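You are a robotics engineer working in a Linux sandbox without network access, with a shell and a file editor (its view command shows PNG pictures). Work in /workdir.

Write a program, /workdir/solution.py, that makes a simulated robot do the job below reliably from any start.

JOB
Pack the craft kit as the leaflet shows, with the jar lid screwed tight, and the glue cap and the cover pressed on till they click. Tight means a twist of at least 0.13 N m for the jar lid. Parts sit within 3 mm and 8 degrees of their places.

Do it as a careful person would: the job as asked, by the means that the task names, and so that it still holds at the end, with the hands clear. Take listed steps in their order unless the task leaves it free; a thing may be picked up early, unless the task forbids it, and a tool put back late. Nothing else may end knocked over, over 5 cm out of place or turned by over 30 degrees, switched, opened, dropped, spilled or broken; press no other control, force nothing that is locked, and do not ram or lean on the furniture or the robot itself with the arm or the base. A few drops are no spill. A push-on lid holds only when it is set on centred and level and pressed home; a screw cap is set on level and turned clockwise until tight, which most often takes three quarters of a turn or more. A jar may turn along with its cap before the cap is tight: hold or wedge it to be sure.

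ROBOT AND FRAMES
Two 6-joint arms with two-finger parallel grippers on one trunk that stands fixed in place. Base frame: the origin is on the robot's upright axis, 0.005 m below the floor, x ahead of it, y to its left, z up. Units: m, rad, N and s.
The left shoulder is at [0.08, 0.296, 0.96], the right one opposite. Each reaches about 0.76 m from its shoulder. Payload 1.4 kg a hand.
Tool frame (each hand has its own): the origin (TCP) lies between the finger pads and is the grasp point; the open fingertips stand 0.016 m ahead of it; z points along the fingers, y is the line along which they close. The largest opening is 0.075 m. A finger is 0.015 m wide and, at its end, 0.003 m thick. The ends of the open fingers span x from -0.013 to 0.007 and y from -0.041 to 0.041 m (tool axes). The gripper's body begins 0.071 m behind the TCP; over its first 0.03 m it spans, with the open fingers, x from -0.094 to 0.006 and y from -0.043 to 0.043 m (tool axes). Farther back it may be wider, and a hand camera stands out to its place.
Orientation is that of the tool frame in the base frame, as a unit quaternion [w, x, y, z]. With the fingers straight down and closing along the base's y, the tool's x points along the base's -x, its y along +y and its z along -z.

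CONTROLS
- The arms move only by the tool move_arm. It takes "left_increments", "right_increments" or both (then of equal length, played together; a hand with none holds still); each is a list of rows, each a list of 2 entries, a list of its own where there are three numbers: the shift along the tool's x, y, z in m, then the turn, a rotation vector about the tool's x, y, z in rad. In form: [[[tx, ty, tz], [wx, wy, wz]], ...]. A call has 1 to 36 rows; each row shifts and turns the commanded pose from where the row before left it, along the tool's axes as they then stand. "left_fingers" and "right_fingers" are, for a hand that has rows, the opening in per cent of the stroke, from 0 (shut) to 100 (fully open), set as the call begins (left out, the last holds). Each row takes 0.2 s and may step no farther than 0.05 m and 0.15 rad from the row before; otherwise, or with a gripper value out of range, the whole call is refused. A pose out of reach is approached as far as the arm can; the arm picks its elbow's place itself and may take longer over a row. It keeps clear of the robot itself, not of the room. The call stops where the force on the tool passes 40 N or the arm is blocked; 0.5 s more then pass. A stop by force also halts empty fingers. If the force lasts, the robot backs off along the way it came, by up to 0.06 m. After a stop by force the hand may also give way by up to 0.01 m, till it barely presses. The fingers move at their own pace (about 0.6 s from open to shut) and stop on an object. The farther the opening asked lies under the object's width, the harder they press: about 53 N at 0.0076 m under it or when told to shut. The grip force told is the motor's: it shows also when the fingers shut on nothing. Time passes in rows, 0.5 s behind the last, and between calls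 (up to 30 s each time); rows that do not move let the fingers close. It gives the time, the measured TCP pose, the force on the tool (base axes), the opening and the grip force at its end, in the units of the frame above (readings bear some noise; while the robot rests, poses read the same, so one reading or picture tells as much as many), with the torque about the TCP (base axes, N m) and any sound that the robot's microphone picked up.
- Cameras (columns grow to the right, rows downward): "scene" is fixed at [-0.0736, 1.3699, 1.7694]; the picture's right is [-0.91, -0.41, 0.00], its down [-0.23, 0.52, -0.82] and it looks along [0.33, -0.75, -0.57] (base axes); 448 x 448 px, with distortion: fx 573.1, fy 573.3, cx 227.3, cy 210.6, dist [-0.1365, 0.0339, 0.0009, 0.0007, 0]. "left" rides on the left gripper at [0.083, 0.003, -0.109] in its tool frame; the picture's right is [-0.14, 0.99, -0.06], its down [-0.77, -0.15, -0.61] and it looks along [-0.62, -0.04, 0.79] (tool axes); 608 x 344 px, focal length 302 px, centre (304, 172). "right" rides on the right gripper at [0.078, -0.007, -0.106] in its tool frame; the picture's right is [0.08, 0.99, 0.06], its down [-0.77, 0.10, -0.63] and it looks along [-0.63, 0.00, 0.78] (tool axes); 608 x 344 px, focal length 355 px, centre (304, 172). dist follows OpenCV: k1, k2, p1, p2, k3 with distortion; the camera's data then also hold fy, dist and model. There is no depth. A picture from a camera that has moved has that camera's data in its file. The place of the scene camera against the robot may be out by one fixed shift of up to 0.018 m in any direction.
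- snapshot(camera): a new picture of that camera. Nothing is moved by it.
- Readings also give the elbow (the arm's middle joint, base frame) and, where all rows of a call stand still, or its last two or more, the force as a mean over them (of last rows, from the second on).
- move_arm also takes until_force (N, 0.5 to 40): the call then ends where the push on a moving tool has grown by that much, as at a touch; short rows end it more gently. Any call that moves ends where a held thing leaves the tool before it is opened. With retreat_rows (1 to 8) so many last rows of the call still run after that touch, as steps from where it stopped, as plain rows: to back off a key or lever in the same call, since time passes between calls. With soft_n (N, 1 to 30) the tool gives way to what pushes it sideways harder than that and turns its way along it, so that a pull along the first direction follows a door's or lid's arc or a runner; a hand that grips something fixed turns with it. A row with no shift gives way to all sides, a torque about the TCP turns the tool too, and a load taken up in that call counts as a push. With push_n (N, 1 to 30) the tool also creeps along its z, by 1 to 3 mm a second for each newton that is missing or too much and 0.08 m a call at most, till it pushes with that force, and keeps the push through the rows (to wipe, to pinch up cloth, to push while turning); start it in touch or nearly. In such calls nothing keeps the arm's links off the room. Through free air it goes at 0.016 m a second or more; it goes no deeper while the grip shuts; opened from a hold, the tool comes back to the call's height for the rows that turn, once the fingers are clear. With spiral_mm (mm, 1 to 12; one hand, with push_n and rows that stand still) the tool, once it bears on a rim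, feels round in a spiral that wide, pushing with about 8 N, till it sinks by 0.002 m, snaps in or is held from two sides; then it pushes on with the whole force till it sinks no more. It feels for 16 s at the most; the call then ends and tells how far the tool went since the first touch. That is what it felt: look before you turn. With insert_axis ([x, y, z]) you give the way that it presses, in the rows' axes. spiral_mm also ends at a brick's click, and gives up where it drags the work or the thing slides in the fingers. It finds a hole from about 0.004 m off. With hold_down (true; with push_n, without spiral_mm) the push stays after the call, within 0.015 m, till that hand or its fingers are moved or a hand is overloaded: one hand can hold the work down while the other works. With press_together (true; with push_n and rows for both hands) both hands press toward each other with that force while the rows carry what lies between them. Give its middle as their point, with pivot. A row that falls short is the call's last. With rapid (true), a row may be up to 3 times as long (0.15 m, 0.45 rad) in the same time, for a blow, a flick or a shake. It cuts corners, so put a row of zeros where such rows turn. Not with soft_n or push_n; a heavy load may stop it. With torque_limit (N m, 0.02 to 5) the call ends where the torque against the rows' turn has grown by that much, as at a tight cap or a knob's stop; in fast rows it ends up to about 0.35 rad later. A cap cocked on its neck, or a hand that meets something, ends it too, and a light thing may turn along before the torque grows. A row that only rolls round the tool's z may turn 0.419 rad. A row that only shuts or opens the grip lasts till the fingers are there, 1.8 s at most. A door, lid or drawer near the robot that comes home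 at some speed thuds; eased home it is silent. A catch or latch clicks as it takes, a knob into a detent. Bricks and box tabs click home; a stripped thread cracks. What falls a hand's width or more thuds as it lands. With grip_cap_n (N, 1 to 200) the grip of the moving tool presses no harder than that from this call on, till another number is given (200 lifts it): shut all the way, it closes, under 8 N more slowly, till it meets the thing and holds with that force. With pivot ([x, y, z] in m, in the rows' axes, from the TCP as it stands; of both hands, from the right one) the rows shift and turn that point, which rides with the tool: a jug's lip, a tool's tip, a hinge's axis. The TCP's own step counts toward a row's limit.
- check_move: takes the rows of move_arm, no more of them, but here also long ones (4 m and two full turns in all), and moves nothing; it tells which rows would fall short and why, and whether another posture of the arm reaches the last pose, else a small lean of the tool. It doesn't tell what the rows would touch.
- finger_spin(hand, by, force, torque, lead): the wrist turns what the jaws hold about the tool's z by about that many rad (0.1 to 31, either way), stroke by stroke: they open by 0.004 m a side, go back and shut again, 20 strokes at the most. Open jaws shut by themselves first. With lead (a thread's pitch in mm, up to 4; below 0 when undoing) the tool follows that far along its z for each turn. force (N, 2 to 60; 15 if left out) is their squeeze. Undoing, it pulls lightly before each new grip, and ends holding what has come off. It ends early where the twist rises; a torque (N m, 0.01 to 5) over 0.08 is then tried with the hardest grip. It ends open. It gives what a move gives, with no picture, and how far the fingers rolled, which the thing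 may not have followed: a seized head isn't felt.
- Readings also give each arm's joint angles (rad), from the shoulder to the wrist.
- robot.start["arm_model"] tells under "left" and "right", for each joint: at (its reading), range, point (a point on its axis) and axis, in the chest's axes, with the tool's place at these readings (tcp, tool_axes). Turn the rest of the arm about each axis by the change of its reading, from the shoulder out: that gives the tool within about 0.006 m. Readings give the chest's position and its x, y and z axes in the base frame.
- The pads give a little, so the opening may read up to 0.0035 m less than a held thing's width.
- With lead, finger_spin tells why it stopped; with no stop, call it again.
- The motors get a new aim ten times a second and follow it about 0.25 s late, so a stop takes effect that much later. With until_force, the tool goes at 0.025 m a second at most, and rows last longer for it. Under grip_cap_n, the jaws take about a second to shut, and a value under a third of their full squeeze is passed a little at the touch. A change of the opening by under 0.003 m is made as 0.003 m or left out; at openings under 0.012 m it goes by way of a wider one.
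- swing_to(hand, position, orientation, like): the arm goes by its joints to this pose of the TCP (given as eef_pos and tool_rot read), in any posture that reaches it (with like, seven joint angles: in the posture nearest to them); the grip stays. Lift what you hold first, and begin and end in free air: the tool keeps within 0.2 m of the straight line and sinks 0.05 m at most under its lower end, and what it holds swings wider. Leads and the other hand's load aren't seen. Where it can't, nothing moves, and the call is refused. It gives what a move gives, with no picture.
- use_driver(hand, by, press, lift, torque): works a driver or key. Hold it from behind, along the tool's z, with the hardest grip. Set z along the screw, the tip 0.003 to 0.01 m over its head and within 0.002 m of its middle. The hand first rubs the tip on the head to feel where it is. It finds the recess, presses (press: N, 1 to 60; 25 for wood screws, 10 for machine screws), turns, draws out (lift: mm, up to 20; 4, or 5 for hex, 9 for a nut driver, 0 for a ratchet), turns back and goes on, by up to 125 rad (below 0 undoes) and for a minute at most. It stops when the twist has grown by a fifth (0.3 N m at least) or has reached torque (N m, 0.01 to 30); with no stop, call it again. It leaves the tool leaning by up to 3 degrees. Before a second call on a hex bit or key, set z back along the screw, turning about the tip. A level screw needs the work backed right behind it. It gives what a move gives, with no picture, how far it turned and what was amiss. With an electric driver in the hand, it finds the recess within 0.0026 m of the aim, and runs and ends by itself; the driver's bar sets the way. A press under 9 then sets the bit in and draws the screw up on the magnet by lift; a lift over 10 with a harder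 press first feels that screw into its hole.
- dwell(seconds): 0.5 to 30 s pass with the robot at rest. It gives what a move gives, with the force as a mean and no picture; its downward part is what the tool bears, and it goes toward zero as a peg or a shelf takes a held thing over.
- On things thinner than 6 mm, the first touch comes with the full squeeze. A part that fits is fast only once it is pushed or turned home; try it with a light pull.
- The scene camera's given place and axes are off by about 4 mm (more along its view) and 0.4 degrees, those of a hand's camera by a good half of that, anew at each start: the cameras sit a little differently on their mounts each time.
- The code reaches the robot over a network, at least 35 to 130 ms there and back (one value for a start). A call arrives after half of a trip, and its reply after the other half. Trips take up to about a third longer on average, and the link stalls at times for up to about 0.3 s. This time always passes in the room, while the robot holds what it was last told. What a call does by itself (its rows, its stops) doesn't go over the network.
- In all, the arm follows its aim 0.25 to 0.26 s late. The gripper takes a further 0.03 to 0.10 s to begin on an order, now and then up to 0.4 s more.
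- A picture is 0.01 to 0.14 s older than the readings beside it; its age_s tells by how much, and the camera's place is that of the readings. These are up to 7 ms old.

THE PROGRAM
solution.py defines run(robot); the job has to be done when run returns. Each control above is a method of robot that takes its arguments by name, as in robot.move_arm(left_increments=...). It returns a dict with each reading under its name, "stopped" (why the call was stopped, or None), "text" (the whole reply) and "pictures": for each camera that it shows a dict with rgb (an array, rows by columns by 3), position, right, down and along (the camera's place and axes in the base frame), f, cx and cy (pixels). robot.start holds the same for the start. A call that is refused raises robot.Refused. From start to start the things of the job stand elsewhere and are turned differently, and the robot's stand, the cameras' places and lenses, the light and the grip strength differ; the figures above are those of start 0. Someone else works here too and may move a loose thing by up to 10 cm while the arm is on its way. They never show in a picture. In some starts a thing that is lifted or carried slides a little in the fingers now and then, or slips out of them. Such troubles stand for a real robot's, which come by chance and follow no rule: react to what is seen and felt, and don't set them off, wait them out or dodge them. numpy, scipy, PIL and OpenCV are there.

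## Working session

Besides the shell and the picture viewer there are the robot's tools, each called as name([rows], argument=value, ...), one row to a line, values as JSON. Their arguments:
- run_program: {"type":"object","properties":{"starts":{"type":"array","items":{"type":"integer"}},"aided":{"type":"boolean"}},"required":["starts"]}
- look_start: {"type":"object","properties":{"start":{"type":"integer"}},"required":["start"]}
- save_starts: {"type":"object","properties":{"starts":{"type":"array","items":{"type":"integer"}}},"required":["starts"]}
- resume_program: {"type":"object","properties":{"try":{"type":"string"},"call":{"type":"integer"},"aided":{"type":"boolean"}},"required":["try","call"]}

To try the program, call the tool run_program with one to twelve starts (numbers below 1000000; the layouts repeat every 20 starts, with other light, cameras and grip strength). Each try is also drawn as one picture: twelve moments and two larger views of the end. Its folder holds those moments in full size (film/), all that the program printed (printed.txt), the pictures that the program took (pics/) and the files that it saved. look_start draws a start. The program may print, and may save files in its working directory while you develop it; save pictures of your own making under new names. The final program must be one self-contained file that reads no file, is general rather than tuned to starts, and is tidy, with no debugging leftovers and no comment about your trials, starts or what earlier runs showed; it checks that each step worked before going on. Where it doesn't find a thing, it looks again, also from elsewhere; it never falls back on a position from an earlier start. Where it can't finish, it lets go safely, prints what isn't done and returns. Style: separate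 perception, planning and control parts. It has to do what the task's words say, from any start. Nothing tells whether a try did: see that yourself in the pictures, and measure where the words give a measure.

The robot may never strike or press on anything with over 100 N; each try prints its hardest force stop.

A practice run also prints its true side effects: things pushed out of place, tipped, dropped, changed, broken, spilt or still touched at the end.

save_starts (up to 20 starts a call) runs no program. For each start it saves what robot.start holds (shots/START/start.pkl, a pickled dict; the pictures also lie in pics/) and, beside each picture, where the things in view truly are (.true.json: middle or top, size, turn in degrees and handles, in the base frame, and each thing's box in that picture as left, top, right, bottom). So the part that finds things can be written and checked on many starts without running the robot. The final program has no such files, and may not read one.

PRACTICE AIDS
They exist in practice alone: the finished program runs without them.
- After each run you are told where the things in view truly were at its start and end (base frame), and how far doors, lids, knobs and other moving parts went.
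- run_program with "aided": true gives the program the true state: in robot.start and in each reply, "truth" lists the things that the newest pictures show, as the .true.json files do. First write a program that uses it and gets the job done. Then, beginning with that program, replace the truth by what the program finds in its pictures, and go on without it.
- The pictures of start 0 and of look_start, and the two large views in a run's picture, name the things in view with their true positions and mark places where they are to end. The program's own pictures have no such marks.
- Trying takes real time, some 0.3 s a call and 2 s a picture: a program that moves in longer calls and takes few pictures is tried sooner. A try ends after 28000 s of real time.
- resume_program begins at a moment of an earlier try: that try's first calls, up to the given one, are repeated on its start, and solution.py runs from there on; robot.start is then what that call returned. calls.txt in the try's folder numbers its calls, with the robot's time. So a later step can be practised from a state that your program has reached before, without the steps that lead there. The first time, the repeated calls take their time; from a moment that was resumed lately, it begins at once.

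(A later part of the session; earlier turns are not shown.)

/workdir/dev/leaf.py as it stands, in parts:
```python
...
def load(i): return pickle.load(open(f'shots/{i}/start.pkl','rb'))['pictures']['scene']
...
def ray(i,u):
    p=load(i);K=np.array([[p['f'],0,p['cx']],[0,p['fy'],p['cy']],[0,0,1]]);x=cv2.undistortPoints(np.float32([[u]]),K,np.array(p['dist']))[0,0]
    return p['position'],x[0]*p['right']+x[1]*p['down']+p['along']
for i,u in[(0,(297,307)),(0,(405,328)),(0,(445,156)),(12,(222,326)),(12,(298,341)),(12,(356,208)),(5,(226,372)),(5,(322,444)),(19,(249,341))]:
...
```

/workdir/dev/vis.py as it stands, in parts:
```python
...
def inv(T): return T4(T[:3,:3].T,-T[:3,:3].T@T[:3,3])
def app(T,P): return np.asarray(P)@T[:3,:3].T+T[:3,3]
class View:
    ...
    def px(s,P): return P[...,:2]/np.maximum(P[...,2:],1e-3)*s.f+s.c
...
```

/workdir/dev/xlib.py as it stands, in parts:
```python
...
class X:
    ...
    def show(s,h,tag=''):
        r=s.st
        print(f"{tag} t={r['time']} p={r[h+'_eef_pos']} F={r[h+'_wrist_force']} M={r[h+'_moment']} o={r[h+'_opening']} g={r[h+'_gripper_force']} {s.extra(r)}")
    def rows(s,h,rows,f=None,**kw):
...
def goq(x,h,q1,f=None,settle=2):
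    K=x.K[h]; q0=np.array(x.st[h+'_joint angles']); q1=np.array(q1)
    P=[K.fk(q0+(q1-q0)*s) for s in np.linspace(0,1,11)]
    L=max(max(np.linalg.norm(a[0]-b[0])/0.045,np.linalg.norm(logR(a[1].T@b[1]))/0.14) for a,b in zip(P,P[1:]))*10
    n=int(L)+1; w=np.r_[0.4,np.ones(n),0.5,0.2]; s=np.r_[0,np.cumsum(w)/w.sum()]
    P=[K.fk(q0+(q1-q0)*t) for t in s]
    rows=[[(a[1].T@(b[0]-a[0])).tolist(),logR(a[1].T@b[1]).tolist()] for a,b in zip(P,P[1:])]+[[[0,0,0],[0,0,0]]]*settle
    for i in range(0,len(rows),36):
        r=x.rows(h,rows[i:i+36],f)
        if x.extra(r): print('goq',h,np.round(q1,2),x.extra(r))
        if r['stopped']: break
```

View /workdir/v/a.png

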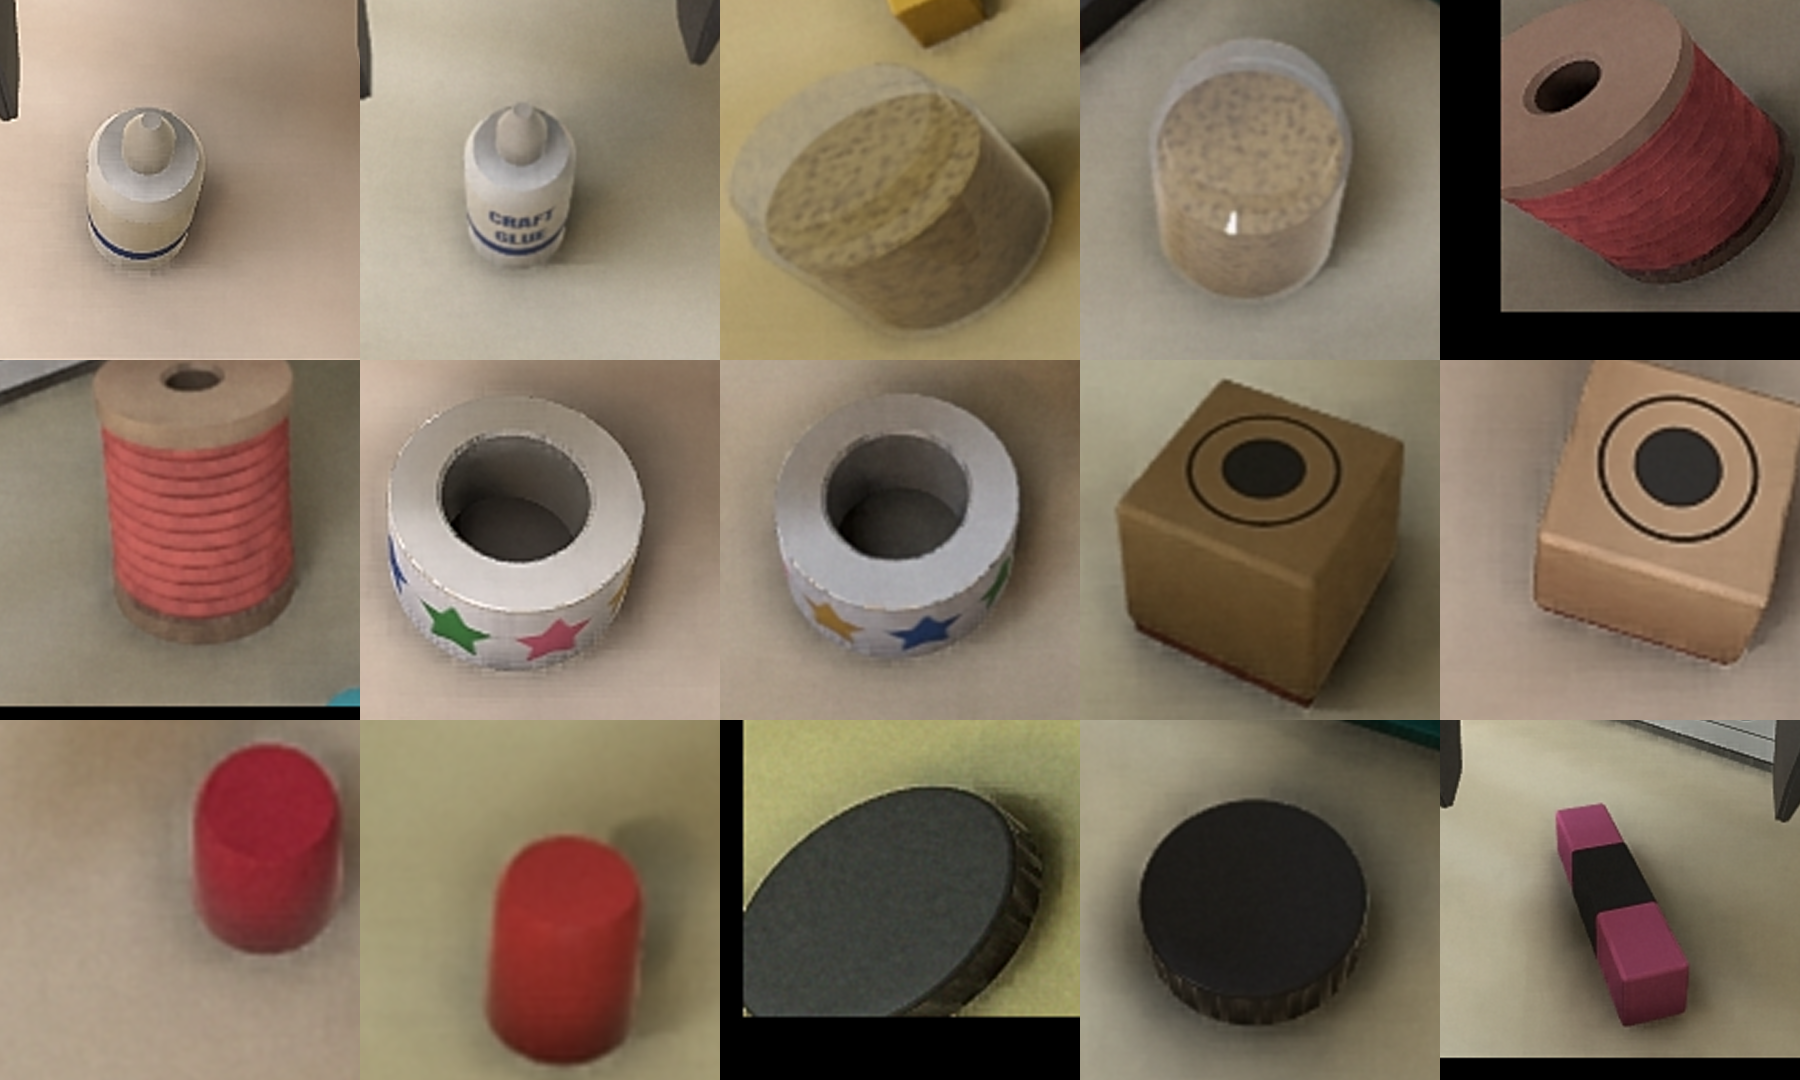

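```bash
cd /workdir; cat > dev/tips.py <<'E'
import pickle,sys,numpy as np,cv2,glob
sys.path.insert(0,'/workdir/dev')
from vis import *
ims=[]
for n in (0,1,2):
    st=pickle.load(open(f'/workdir/shots/{n}/start.pkl','rb'))
    for h in('left','right'):
        v=View(st['pictures'][h],st,h); A=inv(v.mount)
        print(np.round(v.mount[:3,3]*1000,1))
        for sy in(1,-1):
            u=v.px(app(A,[0.003,sy*0.0375,0.005])); k=5; M=np.array([[-k,0,150+k*u[0]],[0,-k,220+k*u[1]]])
            im=cv2.warpAffine((255*(v.rgb[:,:,::-1]/255)**0.6).astype(np.uint8),M,(300,400),flags=cv2.INTER_CUBIC)
            for P in([0,sy*.0375,.016],[.006,sy*.0375,0],[.006,sy*.0375,-.014],[-.006,sy*.0375,.016]):
                cv2.circle(im,tuple((M@np.r_[v.px(app(A,P)),1]).astype(int)),2,(0,0,255),-1)
            ims.append(im)
cv2.imwrite('/workdir/v/a.png',np.vstack([np.hstack(ims[i:i+6]) for i in (0,6)]))
E
python dev/tips.py
```

```text
[  82.6    2.5 -108.7]
[  77.3   -7.  -104.6]
[  82.4    7.1 -109.8]
[  81.9   -7.2 -107.5]
[  74.8   12.8 -105. ]
[  76.2   -9.8 -104.8]
```

View /workdir/v/a.png

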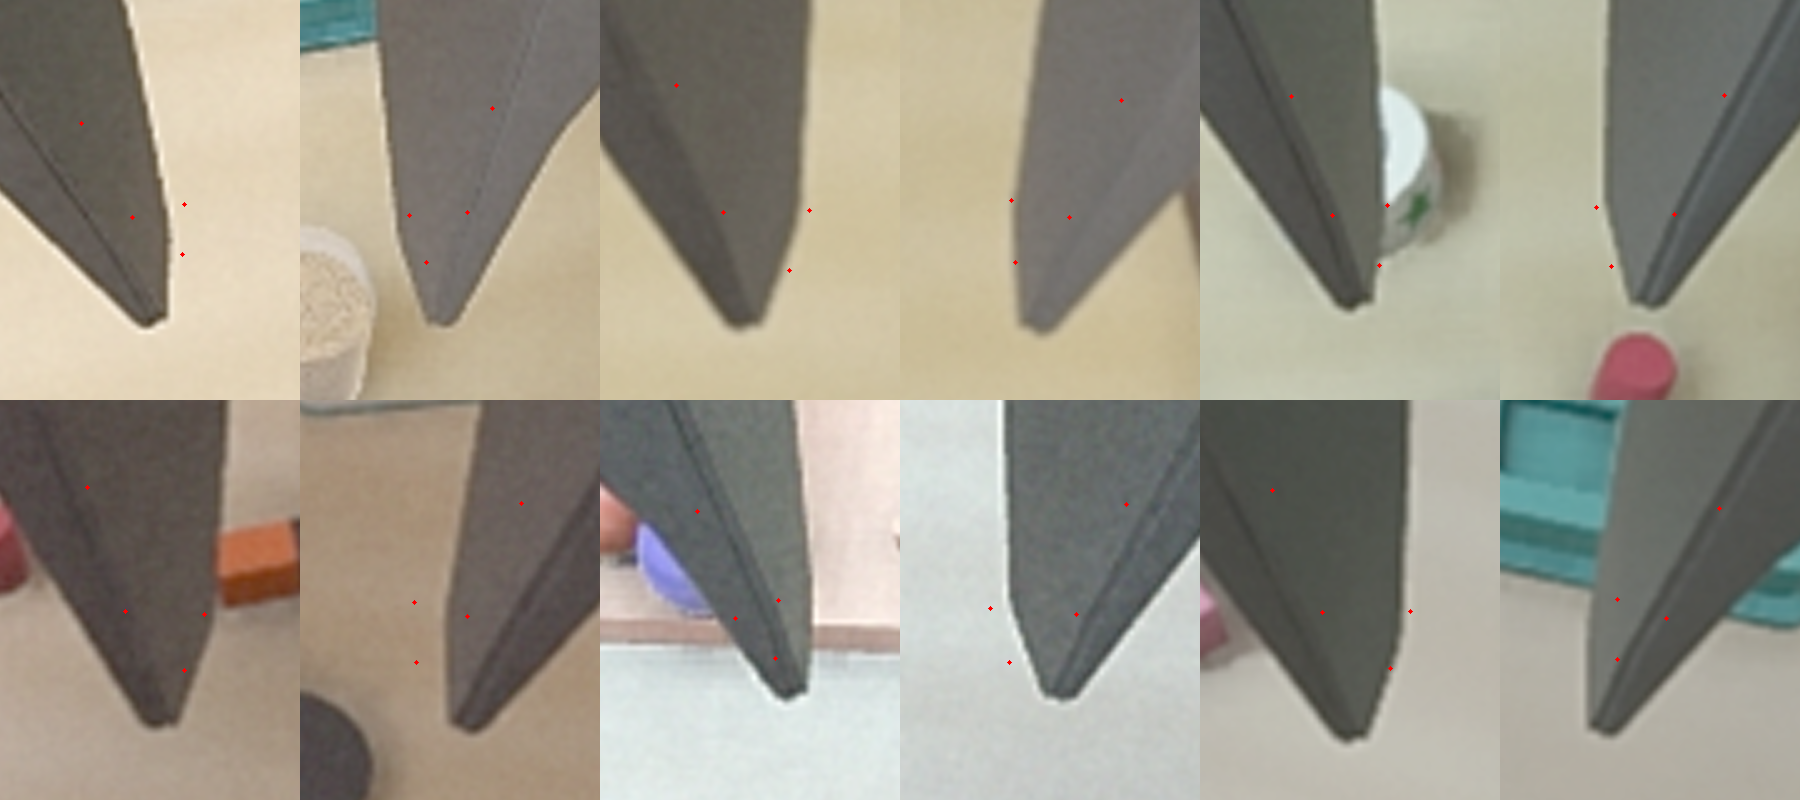

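```bash
mkdir -p /workdir/src; cd /workdir/src; cat > s0_common.py <<'E'
"""Packs the craft kit: parts into the base, cap and lid on, cover on."""
import itertools

import cv2
import numpy as np

# ======================================================================================
# Geometry
# ======================================================================================

MM = 0.001
UP = np.array([0.0, 0.0, 1.0])
HANDS = ("left", "right")
FULL_OPENING = 0.075
TIP = 0.016


def rot(vector):
    return cv2.Rodrigues(np.array(vector, float))[0]


def rotvec(matrix):
    return cv2.Rodrigues(np.array(matrix[:3, :3]))[0].ravel()


def frame(origin=(0, 0, 0), axes=np.eye(3)):
    pose = np.eye(4)
    pose[:3, :3], pose[:3, 3] = axes, origin
    return pose


def upright(x, y, z, yaw=0.0):
    return frame((x, y, z), rot(UP * yaw))


def inverse(pose):
    return frame(-pose[:3, 3] @ pose[:3, :3], pose[:3, :3].T)


def apply(pose, points):
    return np.asarray(points) @ pose[:3, :3].T + pose[:3, 3]


def shifted(pose, shift):
    return frame(pose[:3, 3] + shift, pose[:3, :3])


def nudged(pose, twist):
    """The pose after a shift and a turn about its own origin, both in outer axes."""
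    return frame(pose[:3, 3] + twist[:3], rot(twist[3:]) @ pose[:3, :3])


def twist_between(start, end):
    return np.r_[end[:3, 3] - start[:3, 3], rotvec(end[:3, :3] @ start[:3, :3].T)]


def yaw_of(pose):
    return np.arctan2(pose[1, 0], pose[0, 0])


def tilt_of(pose):
    return np.arccos(np.clip(pose[2, 2], -1, 1))


def wrap(angle, period=2 * np.pi):
    return (angle + period / 2) % period - period / 2


def norm(vectors):
    return np.linalg.norm(vectors, axis=-1)


def unit(vectors):
    return vectors / (norm(vectors)[..., None] + 1e-12)


def outline_distance(x, y, length, width, radius):
    """Signed distance to a rectangle with round corners that lies about the origin."""
    a, b = np.abs(x) - length / 2 + radius, np.abs(y) - width / 2 + radius
    return np.hypot(np.maximum(a, 0), np.maximum(b, 0)) + np.minimum(np.maximum(a, b), 0) - radius


def tool_reading(readings, hand):
    w, *vector = readings[hand + "_tool_rot"]
    vector = np.array(vector)
    return frame(readings[hand + "_eef_pos"], rot(unit(vector) * 2 * np.arctan2(norm(vector), w)))


E
cat > s1_shapes.py <<'E'
# ======================================================================================
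# The kit (nominal sizes in mm; one common scale is measured at run time)
# ======================================================================================


class Shape:
    """Edges of a rigid thing, with a height map that tells which of them it hides itself."""

    def __init__(self, length, width, radius, height, symmetry, step=1.5):
        self.size = np.array([length, width, height], float)
        self.radius, self.symmetry, self.step = radius, symmetry, step
        self.points, self.tangents, self.cones = np.zeros((0, 3)), np.zeros((0, 3)), []
        self.cell = step / 6
        self.grid = np.meshgrid(*(np.arange(-s / 2 - 2, s / 2 + 2, self.cell) for s in (length, width)),
                                indexing="ij", sparse=True)
        self.heights = np.full((self.grid[0].size, self.grid[1].size), -1e3, np.float32)
        rim = self._outline(length, width, radius, max(radius / 2, 1))[0]
        rim = np.vstack([cv2.convexHull(rim[:, :2].astype(np.float32))[:, 0]] +
                        [[[a * length / 2, b * width / 2]] for a in (-1, 1) for b in (-1, 1) if not radius])
        self.hull = np.vstack([np.c_[rim, np.full(len(rim), z)] for z in (0, height)])

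    @staticmethod
    def _outline(length, width, radius, step):
        points, tangents = [], []
        for side, (a, b) in enumerate([(length / 2, width / 2), (width / 2, length / 2)] * 2):
            y = (_spread(2 * (b - radius), step) - 0.5) * 2 * (b - radius)
            t = _spread(radius * np.pi / 2, step) * np.pi / 2
            arc = np.c_[a + radius * (np.cos(t) - 1), b + radius * (np.sin(t) - 1), 0 * t]
            turn = rot(UP * side * np.pi / 2).T
            points += [np.c_[a + 0 * y, y, 0 * y] @ turn, arc @ turn]
            tangents += [np.c_[0 * y, 1 + 0 * y, 0 * y] @ turn, np.c_[-np.sin(t), np.cos(t), 0 * t] @ turn]
        return np.vstack(points), np.vstack(tangents)

    def _add(self, points, tangents):
        self.points, self.tangents = np.vstack([self.points, points]), np.vstack([self.tangents, tangents])
        return self

    def _distance(self, outline, at):
        return outline_distance(self.grid[0] - at[0], self.grid[1] - at[1], *outline)

    def lines(self, *corners):
        for a, b in itertools.pairwise(np.array(corners, float)):
            t = _spread(norm(b - a), self.step)[:, None]
            self._add(a + t * (b - a), unit(b - a) + 0 * t)
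        return self

    def loops(self, outline, *levels, at=(0, 0)):
        points, tangents = self._outline(*outline, self.step)
        for z in levels:
            self._add(points + [*at, z], tangents)
        return self

    def block(self, outline, low, high, at=(0, 0)):
        self.heights[(self._distance(outline, at) < -self.cell) & (self.heights < high)] = high
        if not outline[2]:
            for x, y in itertools.product((-outline[0] / 2, outline[0] / 2), (-outline[1] / 2, outline[1] / 2)):
                self.lines((at[0] + x, at[1] + y, low), (at[0] + x, at[1] + y, high))
        return self.loops(outline, low, high, at=at)

    def cone(self, r_low, low, r_high, high, at=(0, 0), opaque=True):
        self.cones.append((np.array(at, float), r_low, low, r_high, high))
        depth = -self._distance(disc(r_low), at) - self.cell
        top = low + (high - low) * np.minimum(depth / max(r_low - r_high, 1e-6), 1)
        self.heights = np.where((depth > 0) & opaque, np.maximum(top, self.heights), self.heights)
        return self

    def pocket(self, outline, floor, rim, at=(0, 0)):
        distance = self._distance(outline, at)
        self.heights = np.where(distance < self.cell, floor - 1, np.minimum(self.heights, rim + distance / 2))
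        return self.loops(outline, floor, rim, at=at)

    def edges(self, eye):
        """Points and tangents of the edges and silhouettes that show from this eye point."""
        points, tangents = [self.points], [self.tangents]
        for at, r_low, low, r_high, high in self.cones:
            away = eye[:2] - at
            cosine = (r_low + (r_high - r_low) * (eye[2] - low) / (high - low)) / (norm(away) + 1e-9)
            for side in (-1, 1) if abs(cosine) < 0.95 else ():
                angle = np.arctan2(away[1], away[0]) + side * np.arccos(cosine)
                out = np.array([np.cos(angle), np.sin(angle)])
                a, b = np.r_[at + r_low * out, low], np.r_[at + r_high * out, high]
                t = _spread(norm(np.cross(b - a, unit(eye - a))), self.step)[:, None]
                points.append(a + t * (b - a))
                tangents.append(unit(b - a) + 0 * t)
        points, tangents = np.vstack(points), np.vstack(tangents)
        shows = self.shows(points, eye)
        return points[shows], tangents[shows]

    def shows(self, points, eye):
        steps = np.r_[0.7, 1.4, np.arange(2, 14), np.arange(14, 60, 3)]
        rays = points[:, None] + unit(eye - points)[:, None] * steps[:, None]
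        i, j = (np.clip((rays[..., k] - self.grid[k].flat[0]) / self.cell + 0.5, 0, self.heights.shape[k] - 1)
                for k in (0, 1))
        return ((rays[..., 2] > self.heights[i.astype(int), j.astype(int)]) | (rays[..., 2] < 0)).all(1)


def _spread(length, step):
    count = round(length / step)
    return (np.arange(count) + 0.5) / max(count, 1)


def disc(radius):
    return 2 * radius, 2 * radius, radius


E
cat > s2_track.py <<'E'
# ======================================================================================
# Perception
# ======================================================================================


class View:
    """A picture of a hand camera, with the arm's readings at that moment."""

    FINGER = [(6, 0, 16), (-6, 0, 16), (6, 2, 16), (7, 9, -14), (8, 28, -55), (8, 28, -70), (-72, 0, -62)]
    PALM = list(itertools.product((8, -94), (-66, 66), (-62, -90)))

    def __init__(self, picture, readings, hand):
        self.hand, self.joints = hand, np.array(readings[hand + "_joint angles"])
        self.opening, self.reading = readings[hand + "_opening"], tool_reading(readings, hand)
        self.focal, self.centre = picture["f"], np.array([picture["cx"], picture["cy"]]) - 0.5
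        u, _, v = np.linalg.svd(np.array([picture["right"], picture["down"], picture["along"]]).T)
        self.given_mount = inverse(self.reading) @ frame(picture["position"], u @ v)
        self.image = cv2.GaussianBlur(np.asarray(picture["rgb"], np.float32), (0, 0), 0.6)
        self.place(self.reading, self.given_mount)

    def place(self, tool, mount):
        """Sets where the tool and the camera truly are, and masks the gripper out."""
        self.tool, self.camera = tool, tool @ mount
        self.free = np.ones(self.image.shape[:2], np.uint8)
        finger = np.array(self.FINGER) * MM + [0, self.opening / 2, 0]
        for side in (-1, 1):
            self.blank(self.free, apply(tool, finger[[0, 1, 2, 3, 6]] * [1, side, 1]), 4)
            self.blank(self.free, apply(tool, finger[[1, 3, 4, 5, 6]] * [1, side, 1]), 5)
        self.blank(self.free, apply(tool, np.array(self.PALM) * MM), 12)

    def pixels(self, points):
        local = (points - self.camera[:3, 3]) @ self.camera[:3, :3]
        return local[..., :2] * (self.focal / np.maximum(local[..., 2:], 0.002)) + self.centre

    def blank(self, mask, points, margin):
        polygon = cv2.convexHull(np.clip(self.pixels(points), -2e4, 2e4).round().astype(np.int32))
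        cv2.fillConvexPoly(mask, polygon, 0)
        cv2.polylines(mask, [polygon], True, 0, 2 * margin)

    def mask_without(self, hulls):
        mask = self.free.copy()
        for hull in hulls:
            self.blank(mask, hull, 3)
        return mask

    def within(self, pixels, mask):
        height, width = mask.shape
        x, y = pixels[..., 0] + 0.5, pixels[..., 1] + 0.5
        inside = (x > 4) & (x < width - 4) & (y > 4) & (y < height - 4)
        return inside & (mask[(y * inside).astype(int), (x * inside).astype(int)] > 0)

    def edge_pixels(self, points, tangents):
        pixels = self.pixels(points)
        along = unit(self.pixels(points + 1e-4 * tangents) - pixels)
        return pixels, along[..., ::-1] * [1, -1]

    def nearest_edges(self, pixels, normals, spread):
        """For each pixel: the offset of the likeliest edge along its normal, and a weight."""
        reach = max(2.5, np.ceil(2.5 * spread)) + 0.5
        offsets = np.arange(-reach, reach + 0.1, 0.5)
        line = pixels[:, None] + offsets[:, None] * normals[:, None]
        profile = sum(sample(self.image, line + k * normals[:, None, ::-1] * [1, -1]) for k in (-1.2, 0, 1.2)) / 3
        slope = norm(profile[:, 2:] - profile[:, :-2])
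        before, here, after = slope[:, :-2], slope[:, 1:-1], slope[:, 2:]
        score = here / (here + 8) * np.exp(-0.5 * (offsets[2:-2] / spread) ** 2)
        score *= (here >= before) & (here > after) & (here > 1.5)
        best = np.arange(len(pixels)), score.argmax(1)
        curve = np.minimum(before[best] - 2 * here[best] + after[best], -1e-6)
        return offsets[2:-2][best[1]] + np.clip(0.25 * (before[best] - after[best]) / curve, -0.5, 0.5), score[best]

    def edge_field(self, blur):
        """Edge strength and direction per pixel, as a vector of the doubled angle."""
        gx, gy = cv2.Sobel(self.image, -1, 1, 0) / 8, cv2.Sobel(self.image, -1, 0, 1) / 8
        xx, xy, yy = (gx * gx).sum(2), (gx * gy).sum(2), (gy * gy).sum(2)
        field = np.dstack([xx - yy, 2 * xy]) * (self.free / (xx + yy + 25))[..., None]
        return cv2.GaussianBlur(field, (0, 0), blur)


def sample(image, pixels):
    """Bilinear samples at a two-dimensional array of pixels."""
    return cv2.remap(image, pixels.astype(np.float32), None, cv2.INTER_LINEAR, borderMode=cv2.BORDER_REPLICATE)


def doubled(normals):
    return np.stack([normals[..., 0] ** 2 - normals[..., 1] ** 2, 2 * normals[..., 0] * normals[..., 1]], -1)


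class Fit:
    """Fits a shape's edges to a picture, starting from a guess.

    leeway holds the standard deviations of the guess: three shifts and three turns in base axes.
    """

    def __init__(self, view, shape, size, guess, leeway, hidden_by=(), search=0, spread=3):
        self.view, self.shape, self.size, self.guess = view, shape, size, guess
        self.stiffness = np.diag(1 / np.square(leeway))
        self.mask = view.mask_without(hidden_by)
        self.pose, self.quality, self.count, self.share = guess, 0.0, 0, 0.0
        self.information, self.pull = np.zeros((6, 6)), np.zeros(6)
        for start in [guess] + (self._seeds(search) if search else []):
            self._refine(start, spread)

    def _edges(self, pose):
        points, tangents = self.shape.edges(apply(inverse(pose), self.view.camera[:3, 3]) / self.size)
        keep = self.view.within(self.view.pixels(apply(pose, points * self.size)), self.mask)
        return points[keep] * self.size, tangents[keep], keep.sum() / max(len(keep), 1)

    def _rows(self, pose, points, tangents):
        """Pixels and normals of the edges, and how a twist of the shape moves them along the normals."""
        view, points = self.view, apply(pose, points)
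        pixels, normals = view.edge_pixels(points, tangents @ pose[:3, :3].T)
        depth = (points - view.camera[:3, 3]) @ view.camera[:3, 2:3]
        push = np.c_[normals * view.focal, -(normals * (pixels - view.centre)).sum(1)] / depth @ view.camera[:3, :3].T
        return pixels, normals, np.c_[push, np.cross(points - pose[:3, 3], push)]

    def _seeds(self, search):
        """Poses near the guess at which the edges, slid over the picture, match best."""
        points, tangents, _ = self._edges(self.guess)
        if len(points) < 12:
            return []
        thin = slice(None, None, len(points) // 200 + 1)
        field, found = self.view.edge_field(1.5), []
        steps = np.arange(-search, search + 1, 2.0)
        slides = np.stack(np.meshgrid(steps, steps), -1).reshape(-1, 2)
        pixels, normals, rows = self._rows(self.guess, points[thin], tangents[thin])
        turn_step = 4 / max(np.abs(rows[:, 5]).max(), 1e-6)
        turns = min(int(2 / np.sqrt(self.stiffness[5, 5]) / turn_step), 4)
        for k in range(-turns, turns + 1):
            pose = nudged(self.guess, np.r_[0, 0, 0, UP * k * turn_step])
            pixels, normals, rows = self._rows(pose, points[thin], tangents[thin])
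            score = np.einsum("spk,pk->s", sample(field, pixels + slides[:, None]), doubled(normals))
            grid = score.reshape(len(steps), -1)
            solver = np.linalg.solve(rows.T @ rows + self.stiffness, rows.T)
            found += [(score[i], pose, solver @ (normals @ slides[i]))
                      for i in np.flatnonzero((grid == cv2.dilate(grid, np.ones((3, 3)))) & (grid > 0.6 * grid.max()))]
        return [nudged(pose, twist) for _, pose, twist in sorted(found, key=lambda f: -f[0])[:3]]

    def _refine(self, pose, spread):
        for spreads in ((spread, spread, spread, 2, 2), (1.5, 1.5, 1, 1, 1, 1)):
            points, tangents, share = self._edges(pose)
            if len(points) < 12:
                return
            for s in spreads:
                pixels, normals, rows = self._rows(pose, points, tangents)
                offsets, weights = self.view.nearest_edges(pixels, normals, s)
                weighted = rows.T * weights / (s * s * (0.5 + len(points) / 200))
                information, pull = weighted @ rows, weighted @ offsets
                step = np.linalg.solve(information + self.stiffness,
                                       pull + self.stiffness @ twist_between(pose, self.guess))
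                pose = nudged(pose, step)
        if weights.sum() / (len(points) + 15) > self.quality * self.count / (self.count + 15):
            self.pose, self.quality, self.count, self.share = pose, weights.mean(), len(points), share
            self.information, self.pull = information, pull - information @ step


E
cat > ../dev/models.py <<'E'
# parametric shapes for bundle fitting (dev only)
exec(''.join(open('/workdir/src/'+f).read() for f in('s0_common.py','s1_shapes.py','s2_track.py')))
import pickle,glob
def base_shape(g):
    s=Shape(240,150,12.5,41,1,2.5).block((240,g['H'],g['rl']),0,g['zl']).block((g['dw'],g['dh'],g['rd']),g['zl'],g['zd'])
    rim=g['zd']-g['ch']
    for i in range(4):
        at=(g['s0']+i*g['sp'],g['sy']); s.pocket((g['sw'],g['sl'],0),g['zf'],rim,at).loops((g['kw'],g['kl'],0),g['zf'],at=at)
    s.pocket((g['qw'],g['qw'],0),g['zf'],rim,(g['qx'],g['qy']))
    for k in 'jb': s.pocket(disc(g[k+'r']),g['zf'],rim,(g[k+'x'],g[k+'y']))
    for k in 'ph':
        at=(g[k+'x'],g[k+'y']); r=g[k+'r']; s.cone(r,g['zd'],r,g[k+'z'],at).loops(disc(r),g['zd'],g[k+'z'],at=at)
    return s
GB=dict(H=150,rl=12.5,zl=4.5,dw=226.4,dh=136.2,rd=6.5,zd=17,zf=10,s0=-92,sp=33,sy=-26,sw=16.6,sl=67.6,kw=12.2,kl=56.4,ch=1.2,qx=45,qy=-40,qw=31.6,jx=-22,jy=40,jr=18.8,bx=-85,by=40,br=13.8,px=40,py=41,pr=3.8,pz=40,hx=84,hy=-1,hr=11.3,hz=28.2)
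def finger_shape(g,o):
    s=Shape(2,2,0,0,1,1.0)
    for sy in(-1,1):
        s.lines(*[(x,sy*(o*500+y),z) for x,y,z in[(g['ax'],0,-10),(g['bx'],0,g['tz']),(g['cx'],0,g['tz']),(g['cx'],g['dy'],g['tz']),(g['cx'],g['ey'],-12)]])
    return s
GF=dict(ax=-26,bx=-6,cx=6,dy=2,ey=8.5,tz=16)
def draw(v,shape,size,pose,im=None,k=2,col=(0,0,255),mask=None):
    if im is None: im=cv2.resize(v.image[:,:,::-1],None,fx=k,fy=k,interpolation=cv2.INTER_CUBIC).clip(0,255).astype(np.uint8)
    P,T=shape.edges(apply(inverse(pose),v.camera[:3,3])/size); U=v.pixels(apply(pose,P*size))
    for u in U[v.within(U,v.free if mask is None else mask)]: cv2.circle(im,tuple(np.round(((u+.5)*k-.5)*16).astype(int)),10,col,-1,cv2.LINE_AA,4)
    return im
E
cat > ../dev/fit_f.py <<'E'
from models import *
V=[]
for f in sorted(glob.glob('/workdir/shots/*/start.pkl')):
    st=pickle.load(open(f,'rb'))
    for h in HANDS:
        v=View(st['pictures'][h],st,h); v.place(np.eye(4),v.given_mount); v.free[:]=1; V.append(v)
g=dict(GF)
for it in range(5):
    names=['ax','bx','cx','dy','ey']; H=np.eye(5)*0.5;b=np.zeros(5);E=[];Q=[]
    for v in V:
        s=finger_shape(g,v.opening); F=Fit(v,s,MM,np.eye(4),[.003]*3+[1e-5]*3,search=14); E.append(F.pose[:3,3]*1000);Q.append(F.quality); v.F=F
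        u,n,J=F._rows(F.pose,s.points*MM,s.tangents); off,w=v.nearest_edges(u,n,1.5); D=[]
        for k in names:
            s2=finger_shape({**g,k:g[k]+1e-4},v.opening); D.append(((s2.points-s.points)*MM*J[:,:3]).sum(1)/1e-4)
        D=np.array(D).T; J=J[:,:3]; A=(J.T*w)@J+F.stiffness[:3,:3]; B=(J.T*w)@D
        H+=(D.T*w)@D-B.T@np.linalg.solve(A,B); b+=(D.T*w)@off-B.T@np.linalg.solve(A,(J.T*w)@off-F.stiffness[:3,:3]@F.pose[:3,3])
    for k,d in zip(names,np.linalg.solve(H,b)): g[k]+=d
    print({k:round(float(x),2) for k,x in g.items()},np.round(np.mean(E,0),2),np.round(np.std(E,0),2),np.round(np.percentile(Q,[0,10,50]),2))
print(np.round(E[:12],1))
E
cd ../dev; time python fit_f.py
```

```text
{'ax': -26.65, 'bx': -6.49, 'cx': 5.4, 'dy': 2.69, 'ey': 7.85, 'tz': 16.0} [-0.72  0.26  0.05] [1.97 1.41 2.54] [0.62 0.69 0.75]
{'ax': -26.76, 'bx': -6.56, 'cx': 5.32, 'dy': 2.72, 'ey': 7.79, 'tz': 16.0} [-0.12  0.25  0.07] [1.97 1.41 2.54] [0.68 0.75 0.82]
{'ax': -26.77, 'bx': -6.58, 'cx': 5.31, 'dy': 2.71, 'ey': 7.78, 'tz': 16.0} [-0.02  0.25  0.07] [1.97 1.41 2.54] [0.69 0.75 0.82]
{'ax': -26.77, 'bx': -6.58, 'cx': 5.31, 'dy': 2.71, 'ey': 7.78, 'tz': 16.0} [-0.    0.25  0.07] [1.97 1.41 2.54] [0.69 0.75 0.82]
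{'ax': -26.77, 'bx': -6.58, 'cx': 5.31, 'dy': 2.71, 'ey': 7.78, 'tz': 16.0} [-0.    0.25  0.07] [1.97 1.41 2.54] [0.69 0.75 0.82]
[[ 1.5  1.6  1. ]
 [ 1.1  0.2 -0.9]
 [-0.3 -0.2 -1.6]
 [ 2.2 -1.8 -2.5]
 [-0.8 -0.5  4.2]
 [-1.2  0.6  0.9]
 [ 2.1  0.9 -2.2]
 [ 0.7  0.5 -2.3]
 [-1.1 -1.8 -1.5]
 [ 0.1 -0.3  0.5]
 [-2.3 -0.4  1.7]
 [ 1.6  1.9 -4.5]]
real	0m11.479s
user	0m10.370s
sys	0m1.091s
```

```bash
cd /workdir/dev; sed -i "s/^GF=.*/GF=dict(ax=-26.8,bx=-6.6,cx=5.3,dy=2.7,ey=7.8,tz=16)/" models.py; cat > fit_b.py <<'E'
from models import *
B=base_shape(GB); out={}
for f in sorted(glob.glob('/workdir/runs/010_*/shots.pkl')):
    S=pickle.load(open(f,'rb')); mount={}; L=[]
    t=[t for s in S for t in s['truth'] if t['name']=='kit base'][0]; size=t['size'][0]/240; P=upright(*t['centre'][:2],t['foot_top_z'][0],np.radians(t['yaw']))
    for i,s in enumerate(S):
        h=s['cam']
        if h=='scene': continue
        v=View(s['pic'],s['st'],h)
        if h not in mount:
            v.place(np.eye(4),v.given_mount); v.free[:]=1
            mount[h]=inverse(Fit(v,finger_shape(GF,v.opening),MM,np.eye(4),[.003]*3+[1e-5]*3,search=14).pose)@v.given_mount
        v.place(v.reading,mount[h]); G=P
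        F=Fit(v,B,size,G,[.03]*3+[.06]*3,search=50,spread=5)
        if F.count<150: continue
        F=Fit(v,B,size,F.pose,[.02]*3+[.06]*3,search=8,spread=3)
        L.append(dict(i=i,h=h,q=v.joints,reading=v.reading,mount=mount[h],pose=F.pose,info=F.information,quality=F.quality,count=F.count,tag=s['tag']))
    out[f]=(P,size,L); print(f[-13:-10],' '.join(f"{o['quality']:.2f}/{o['count']}" for o in L))
pickle.dump(out,open('basefits.pkl','wb'))
E
time python fit_b.py
```

```text
100 0.72/1197 0.72/541 0.71/1517 0.71/862 0.73/1107 0.81/154 0.76/291 0.72/1386 0.70/1467 0.69/1152 0.70/1378 0.68/852 0.67/1095 0.69/1520 0.68/880 0.64/404 0.64/472 0.65/274 0.70/248 0.77/1449 0.82/1041 0.75/1500 0.78/1436 0.80/863 0.74/918 0.72/1092 0.73/1238 0.74/1328 0.73/1321 0.72/1102 0.71/384 0.78/659 0.82/158 0.71/731
101 0.67/367 0.75/390 0.70/1367 0.75/351 0.73/409 0.75/609 0.70/1452 0.69/947 0.66/1103 0.70/1113 0.66/1056 0.69/1014 0.59/329 0.62/892 0.42/356 0.71/857 0.76/1293 0.76/1093 0.75/1297 0.78/153 0.70/1383 0.71/1371 0.72/1398 0.73/1123 0.71/1501 0.72/1416 0.70/1158
102 0.70/900 0.62/409 0.61/946 0.64/1234 0.61/988 0.62/1340 0.63/1240 0.65/1023 0.60/1175 0.60/1328 0.64/1582 0.64/940 0.61/259 0.69/1528 0.64/821 0.71/669 0.67/1710 0.68/181 0.67/1312 0.67/1538 0.64/1202 0.61/1187 0.65/1109 0.68/1252 0.66/1439 0.64/342 0.62/960 0.62/506
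103 0.66/958 0.67/774 0.66/1536 0.62/601 0.65/1229 0.65/1612 0.65/920 0.59/1285 0.64/1095 0.64/1233 0.67/1432 0.63/1311 0.61/1516 0.58/531 0.59/511 0.65/158 0.60/787 0.58/501 0.66/998 0.67/1619 0.70/788 0.49/1166 0.67/768 0.66/1081 0.66/1263 0.66/1535 0.65/1511 0.66/1524 0.66/1102 0.67/1345 0.62/1486 0.59/781 0.54/318
104 0.67/964 0.70/560 0.69/1531 0.66/1270 0.73/946 0.66/586 0.71/1544 0.66/1391 0.62/1228 0.66/1024 0.62/1317 0.62/1259 0.67/1265 0.55/829 0.71/739 0.73/152 0.57/833 0.57/315 0.67/286 0.49/309 0.69/179 0.63/1010 0.66/615 0.69/1607 0.63/1061 0.67/575 0.61/721 0.69/1434 0.58/1399 0.64/1520 0.62/1214 0.58/1349 0.63/991
105 0.76/1421 0.71/1146 0.74/1071 0.75/1578 0.73/530 0.76/927 0.77/1272 0.71/983 0.70/840 0.75/1455 0.71/1341 0.75/1012 0.70/1221 0.72/1190 0.68/363 0.62/219 0.66/497 0.68/878 0.71/1533 0.71/925 0.79/239 0.74/1311 0.69/1616 0.71/1153 0.69/1110 0.74/1394 0.70/1116 0.69/1339 0.72/1309 0.66/1471 0.68/387 0.64/849 0.60/774
106 0.67/1229 0.65/941 0.67/1155 0.65/1632 0.61/715 0.63/373 0.65/863 0.64/1626 0.66/1403 0.61/1145 0.62/1382 0.67/1220 0.65/1515 0.66/1520 0.62/1247 0.60/777 0.59/155 0.59/200 0.63/357 0.59/575 0.75/351 0.70/1516 0.71/960 0.65/1372 0.73/1465 0.71/1054 0.69/1089 0.69/1206 0.66/1596 0.65/1258 0.64/1370 0.67/1490 0.70/606 0.70/910
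107 0.62/992 0.66/1014 0.64/1181 0.66/1471 0.61/777 0.59/1130 0.65/717 0.66/1060 0.64/1337 0.63/1210 0.64/1336 0.60/1161 0.62/1564 0.65/1430 0.62/1233 0.60/792 0.57/484 0.63/269 0.66/428 0.66/1028 0.69/1198 0.66/1568 0.66/1619 0.67/1506 0.66/1427 0.65/658 0.62/1094 0.65/1315 0.67/1156 0.65/1408 0.64/1345 0.69/751 0.62/702
118 0.66/1570 0.68/1638 0.68/1546 0.72/680 0.60/873 0.65/621 0.70/716 0.65/1027 0.67/804 0.69/1155 0.65/1040 0.69/1365 0.63/1038 0.68/1206 0.65/944 0.65/667 0.69/1112 0.70/1130 0.69/1603 0.67/1587 0.71/1361 0.70/1472 0.70/320 0.67/1168 0.70/1370 0.69/1474 0.70/1493 0.65/918 0.65/431 0.68/380 0.66/192
119 0.67/1451 0.72/1169 0.69/1443 0.69/1484 0.68/1150 0.69/980 0.71/1027 0.70/860 0.68/986 0.70/475 0.67/1421 0.68/957 0.69/1212 0.62/1343 0.71/1121 0.60/952 0.70/729 0.65/289 0.56/594 0.66/681 0.70/176 0.77/1143 0.72/928 0.74/1520 0.66/1567 0.76/1190 0.71/1484 0.67/1194 0.72/1489 0.68/1468 0.69/1526 0.77/1221
real	1m45.063s
user	1m45.640s
sys	0m0.991s
```

```bash
cd /workdir/dev; cat > fit_e.py <<'E'
from models import *
from scipy.optimize import least_squares
import sys
out=pickle.load(open('basefits.pkl','rb')); AM=pickle.load(open('/workdir/shots/0/start.pkl','rb'))['arm_model']
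def chain(h,q):
    m=AM[h]; T=frame((0,0,.96)); ax=[];pt=[]
    for a,p,q0,qq in zip(m['axis'],m['point'],m['at'],q):
        ax.append(T[:3,:3]@a); pt.append(apply(T,p)); R=rot(np.array(a)*(qq-q0)); T=T@frame(p-R@p,R)
    i=[0,1,3,4,5,6]
    return np.array(ax)[i],np.array(pt)[i]
def feats(o):
    ax,pt=chain(o['h'],o['q']); o['ax'],o['pt']=ax,pt
    coms=[(1,1.5,(pt[1]+pt[2])/2),(2,1.0,(pt[2]+pt[3])/2),(3,0.45,(pt[3]+pt[4])/2),(4,0.4,pt[5]),(5,0.8,apply(o['reading'],[-.03,0,-.1]))]
    o['tau']=np.array([sum(m*9.81*np.cross(c-pt[j],-UP)@ax[j] for k,m,c in coms if k>=j) for j in range(6)])
    o['q6']=o['q'][[0,1,3,4,5,6]]
for P,size,L in out.values():
    for o in L: feats(o)
print(np.round(L[3]['tau'],2),np.round(L[12]['tau'],2))
Q0=np.array([0.4,0.3,1.7,1.1,1.57,0])
def err(o,x):
    d=x[:6]+x[6:12]*o['tau']+x[12:18]*(o['q6']-Q0)+x[18:24]*(np.cos(o['q6']-Q0)-1); T=np.eye(4)
    for j,(a,p,e) in enumerate(zip(o['ax'],o['pt'],d)):
        R=rot(a*e); T=T@frame(p-R@p,R)
    p=o['pt'][0]; R=rot(x[27:30]); T=frame(p-R@p+x[24:27],R)@T
    return T@o['reading']@frame(x[30:33],rot(x[33:36]))
def run(sig,verbose=False):
    RES=[];X=[]
    act=np.flatnonzero(sig); n=len(act)
    for f,(P,size,L) in out.items():
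        L=[o for o in L if o['quality']>0.57 and o['count']>500]
        for o in L:
            A=np.eye(6); d=o['pose'][:3,3]-apply(o['reading'],[-.044,0,-.15]); A[:3,3:]=np.cross(np.eye(3),d).T
            o['W']=np.linalg.inv(np.linalg.cholesky(np.linalg.inv(o['info'])+A@np.diag([.0007**2]*3+[.002**2]*3)@A.T))
        def full(x,h):
            y=np.zeros(len(sig)); y[act]=x[5+n*(h=='right'):][:n]*sig[act]; return y
        def res(x,tool=False):
            Pt=nudged(P,np.r_[x[:3]*.0003,0,0,x[3]*.005]); r=[]
            for o in L:
                T=err(o,full(x,o['h'])); A=inverse(o['reading']@o['mount'])@o['pose']; A[:3,3]*=1+x[4]*.0015
                if tool:
                    t=twist_between(T,Pt@inverse(A)@inverse(o['mount'])); R=rot(-UP*o['q'][0]*(1 if o['h']=='right' else -1)); r.append(np.r_[R@t[:3]*1000,np.degrees(R@t[3:])])
                else: r.append(o['W']@twist_between(Pt,T@o['mount']@A))
            return np.array(r) if tool else np.r_[np.concatenate(r),x]
        s=least_squares(res,np.zeros(5+2*n),max_nfev=5); r=res(s.x,True); RES+=list(r); X+=[full(s.x,h) for h in HANDS]
        if verbose and f.endswith('105/shots.pkl'):
            for o,a in zip(L,r): print(o['h'][0],o['tag'],np.round(a,2),np.round(o['q6'],2))
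    print('rms',np.round(np.std(RES,0),2),'mad',np.round(1.48*np.median(np.abs(RES),0),2))
    np.set_printoptions(suppress=True,linewidth=200)
    print(' mean',np.round(np.mean(X,0)[act]*1000,1)); print(' std ',np.round(np.std(X,0)[act]*1000,1))
z=[0]*6
run(np.array([.03]*6+z*5))
run(np.array([.03]*6+[0,.003,.003,.01,.01,0]+z*3+[0,0,0,.004,.004,.004]))
run(np.array([.03]*6+[0,.003,.003,.01,.01,0]+[.01]*6+z+[.003]*3+[.01]*3+[.003]*3+[.02]*3))
run(np.array([.03]*6+[0,.003,.003,.01,.01,0]+[.01]*6+[.01]*6+[.003]*3+[.01]*3+[.003]*3+[.02]*3),True)
E
time python fit_e.py
```

```text
[ 0.    5.27  5.39  0.08 -0.11  0.  ] [ 0.    7.3   5.53  0.36 -0.04  0.01]
rms [1.74 2.33 2.7  0.37 0.36 0.2 ] mad [1.47 1.97 2.05 0.33 0.34 0.19]
 mean [-4.   5.  -5.8 12.5  0.3 -9. ]
 std  [12.  27.7 38.4 50.2 20.  30.4]
rms [1.52 2.29 2.25 0.35 0.3  0.2 ] mad [1.22 1.98 1.46 0.31 0.23 0.19]
 mean [ -3.2 -10.3  -5.9   9.8   1.4  -7.6   0.9   1.2   6.1  -2.8   0.    1.4   0.7]
 std  [12.4 42.7 45.1 48.8 20.5 29.9  1.3  1.7  3.4  6.3  2.4  3.3  2. ]
rms [1.07 1.44 1.52 0.24 0.19 0.16] mad [0.48 1.17 0.71 0.14 0.15 0.15]
 mean [ -0.8   0.7  -1.7   7.7  -3.8  -3.2   0.9   0.8   4.8   3.5  -3.2  -2.4  -0.5  -1.6  -3.5  -0.5   2.   -0.6  -0.1   0.2 -13.3   0.4   1.   -0.1  -0.5   0.2   0.6   0.1]
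 std  [ 9.  12.2  9.3 36.8 22.1 21.1  0.3  0.4  2.8  1.8  3.8  2.7  2.3  2.5  3.   0.6  6.3  1.8  1.   4.4  4.6  0.9  0.5  0.3  1.2  2.7  3.3  9.1]
l start [ 0.63 -1.25  0.42  0.11  0.11 -0.05] [0.75 0.27 1.41 1.45 1.57 0.75]
r start [ 0.46  0.33  0.28 -0.16  0.05 -0.13] [0.3  0.43 1.41 1.29 1.56 0.3 ]
l park [-0.93 -0.54 -2.11 -0.12 -0.13  0.16] [ 0.25 -0.25  1.87  1.39  1.57  0.  ]
l survey [-0.64 -0.06  0.09 -0.07 -0.1   0.23] [ 0.25 -0.02  1.8   1.35  1.57 -1.5 ]
l survey [-0.24  0.38  0.59 -0.08 -0.15  0.15] [ 0.25 -0.    1.79  1.35  1.57 -0.01]
l survey [-0.95  1.48  1.04 -0.07  0.07  0.04] [0.79 0.22 1.58 1.35 1.57 1.2 ]
l survey [ 0.08  1.1  -0.49 -0.14  0.02 -0.07] [ 0.8   0.11  1.68  1.36  1.57 -0.7 ]
l survey [ 0.36 -1.39  0.63  0.02  0.2  -0.14] [0.6  0.59 1.12 1.33 1.57 0.29]
l survey [ 1.18 -0.36  1.41 -0.08  0.4  -0.14] [0.25 0.6  1.12 1.33 1.57 0.61]
l base [-0.29  1.21  0.08  0.09  0.08  0.19] [ 0.49  0.34  1.8   0.52  1.45 -0.84]
l base [-0.04 -0.78 -0.11  0.07  0.04 -0.01] [ 0.28  0.55  1.37  0.92  1.18 -0.72]
l base [0.45 0.62 0.66 0.05 0.18 0.1 ] [0.62 0.55 1.43 0.68 1.57 1.4 ]
l base [ 0.7  -0.41  0.33  0.17  0.02 -0.04] [ 0.7   0.62  1.44  0.65  1.79 -1.19]
l base [-0.04 -0.74 -0.85  0.08 -0.11 -0.18] [ 0.42  0.2   1.98  0.57  1.33 -1.5 ]
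r park [-1.09  0.59  1.46 -0.06  0.09 -0.08] [ 0.25 -0.26  1.87  1.38  1.57  0.  ]
r survey [-0.01 -0.3  -1.27  0.12 -0.1  -0.03] [ 0.25 -0.01  1.8   1.36  1.57 -1.5 ]
r survey [ 0.94 -1.61 -0.45  0.35  0.2   0.03] [ 0.25 -0.    1.79  1.36  1.57 -0.01]
r survey [-0.29 -1.41 -0.18  0.02 -0.12 -0.  ] [0.8  0.22 1.57 1.35 1.57 1.21]
r survey [ 0.31  0.59  1.1  -0.1   0.08  0.02] [ 0.8   0.11  1.68  1.36  1.57 -0.7 ]
r survey [ 0.31  1.93 -0.34 -0.3   0.01  0.16] [0.6  0.6  1.11 1.33 1.57 0.29]
r survey [-0.32  1.12  1.94 -0.19  0.16  0.13] [0.25 0.6  1.11 1.33 1.57 0.6 ]
r base [-0.27  0.25 -0.51 -0.03 -0.1  -0.02] [ 0.88  0.39  1.75  0.7   1.97 -0.26]
r base [-0.21  0.59 -0.24 -0.09 -0.14  0.09] [0.49 0.67 1.25 0.83 1.35 0.78]
r base [-0.16  0.45  0.14 -0.19  0.11 -0.07] [0.23 0.46 1.77 0.54 1.04 0.39]
r base [ 0.08 -0.5  -0.31  0.07 -0.07 -0.02] [0.79 0.42 1.64 0.63 1.84 0.83]
r base [-0.24  0.06 -0.25  0.04 -0.1   0.04] [ 0.34  0.28  1.92  0.41  1.33 -1.07]
r bottle cap [ 0.01  0.35  0.27 -0.11  0.13  0.07] [0.16 0.86 0.96 1.12 1.57 0.  ]
r jar lid [ 0.26 -1.13  0.17  0.09 -0.04 -0.12] [0.36 0.94 1.22 0.82 1.57 0.  ]
rms [1.06 1.44 1.51 0.24 0.19 0.15] mad [0.48 1.14 0.69 0.14 0.14 0.14]
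 mean [ -0.9   0.8  -1.6   7.6  -3.7  -3.9   0.9   0.8   4.9   3.3  -2.9  -2.   -0.2  -1.5  -3.6  -0.5   3.6   1.7  -0.5  -0.3   0.1  -2.    2.   -0.7  -0.1   0.1 -13.1   0.4   1.   -0.1  -0.5   0.2   0.6
   0.1]
 std  [ 9.1 11.9  8.9 36.8 22.2 21.3  0.3  0.4  2.8  1.7  3.3  2.4  2.4  2.3  3.   0.7  3.3  2.7  2.   1.5  1.2  2.2  6.3  1.7  1.   4.3  4.7  0.9  0.5  0.3  1.1  2.8  3.3  9.2]
real	0m30.306s
user	0m38.144s
sys	0m0.113s
```

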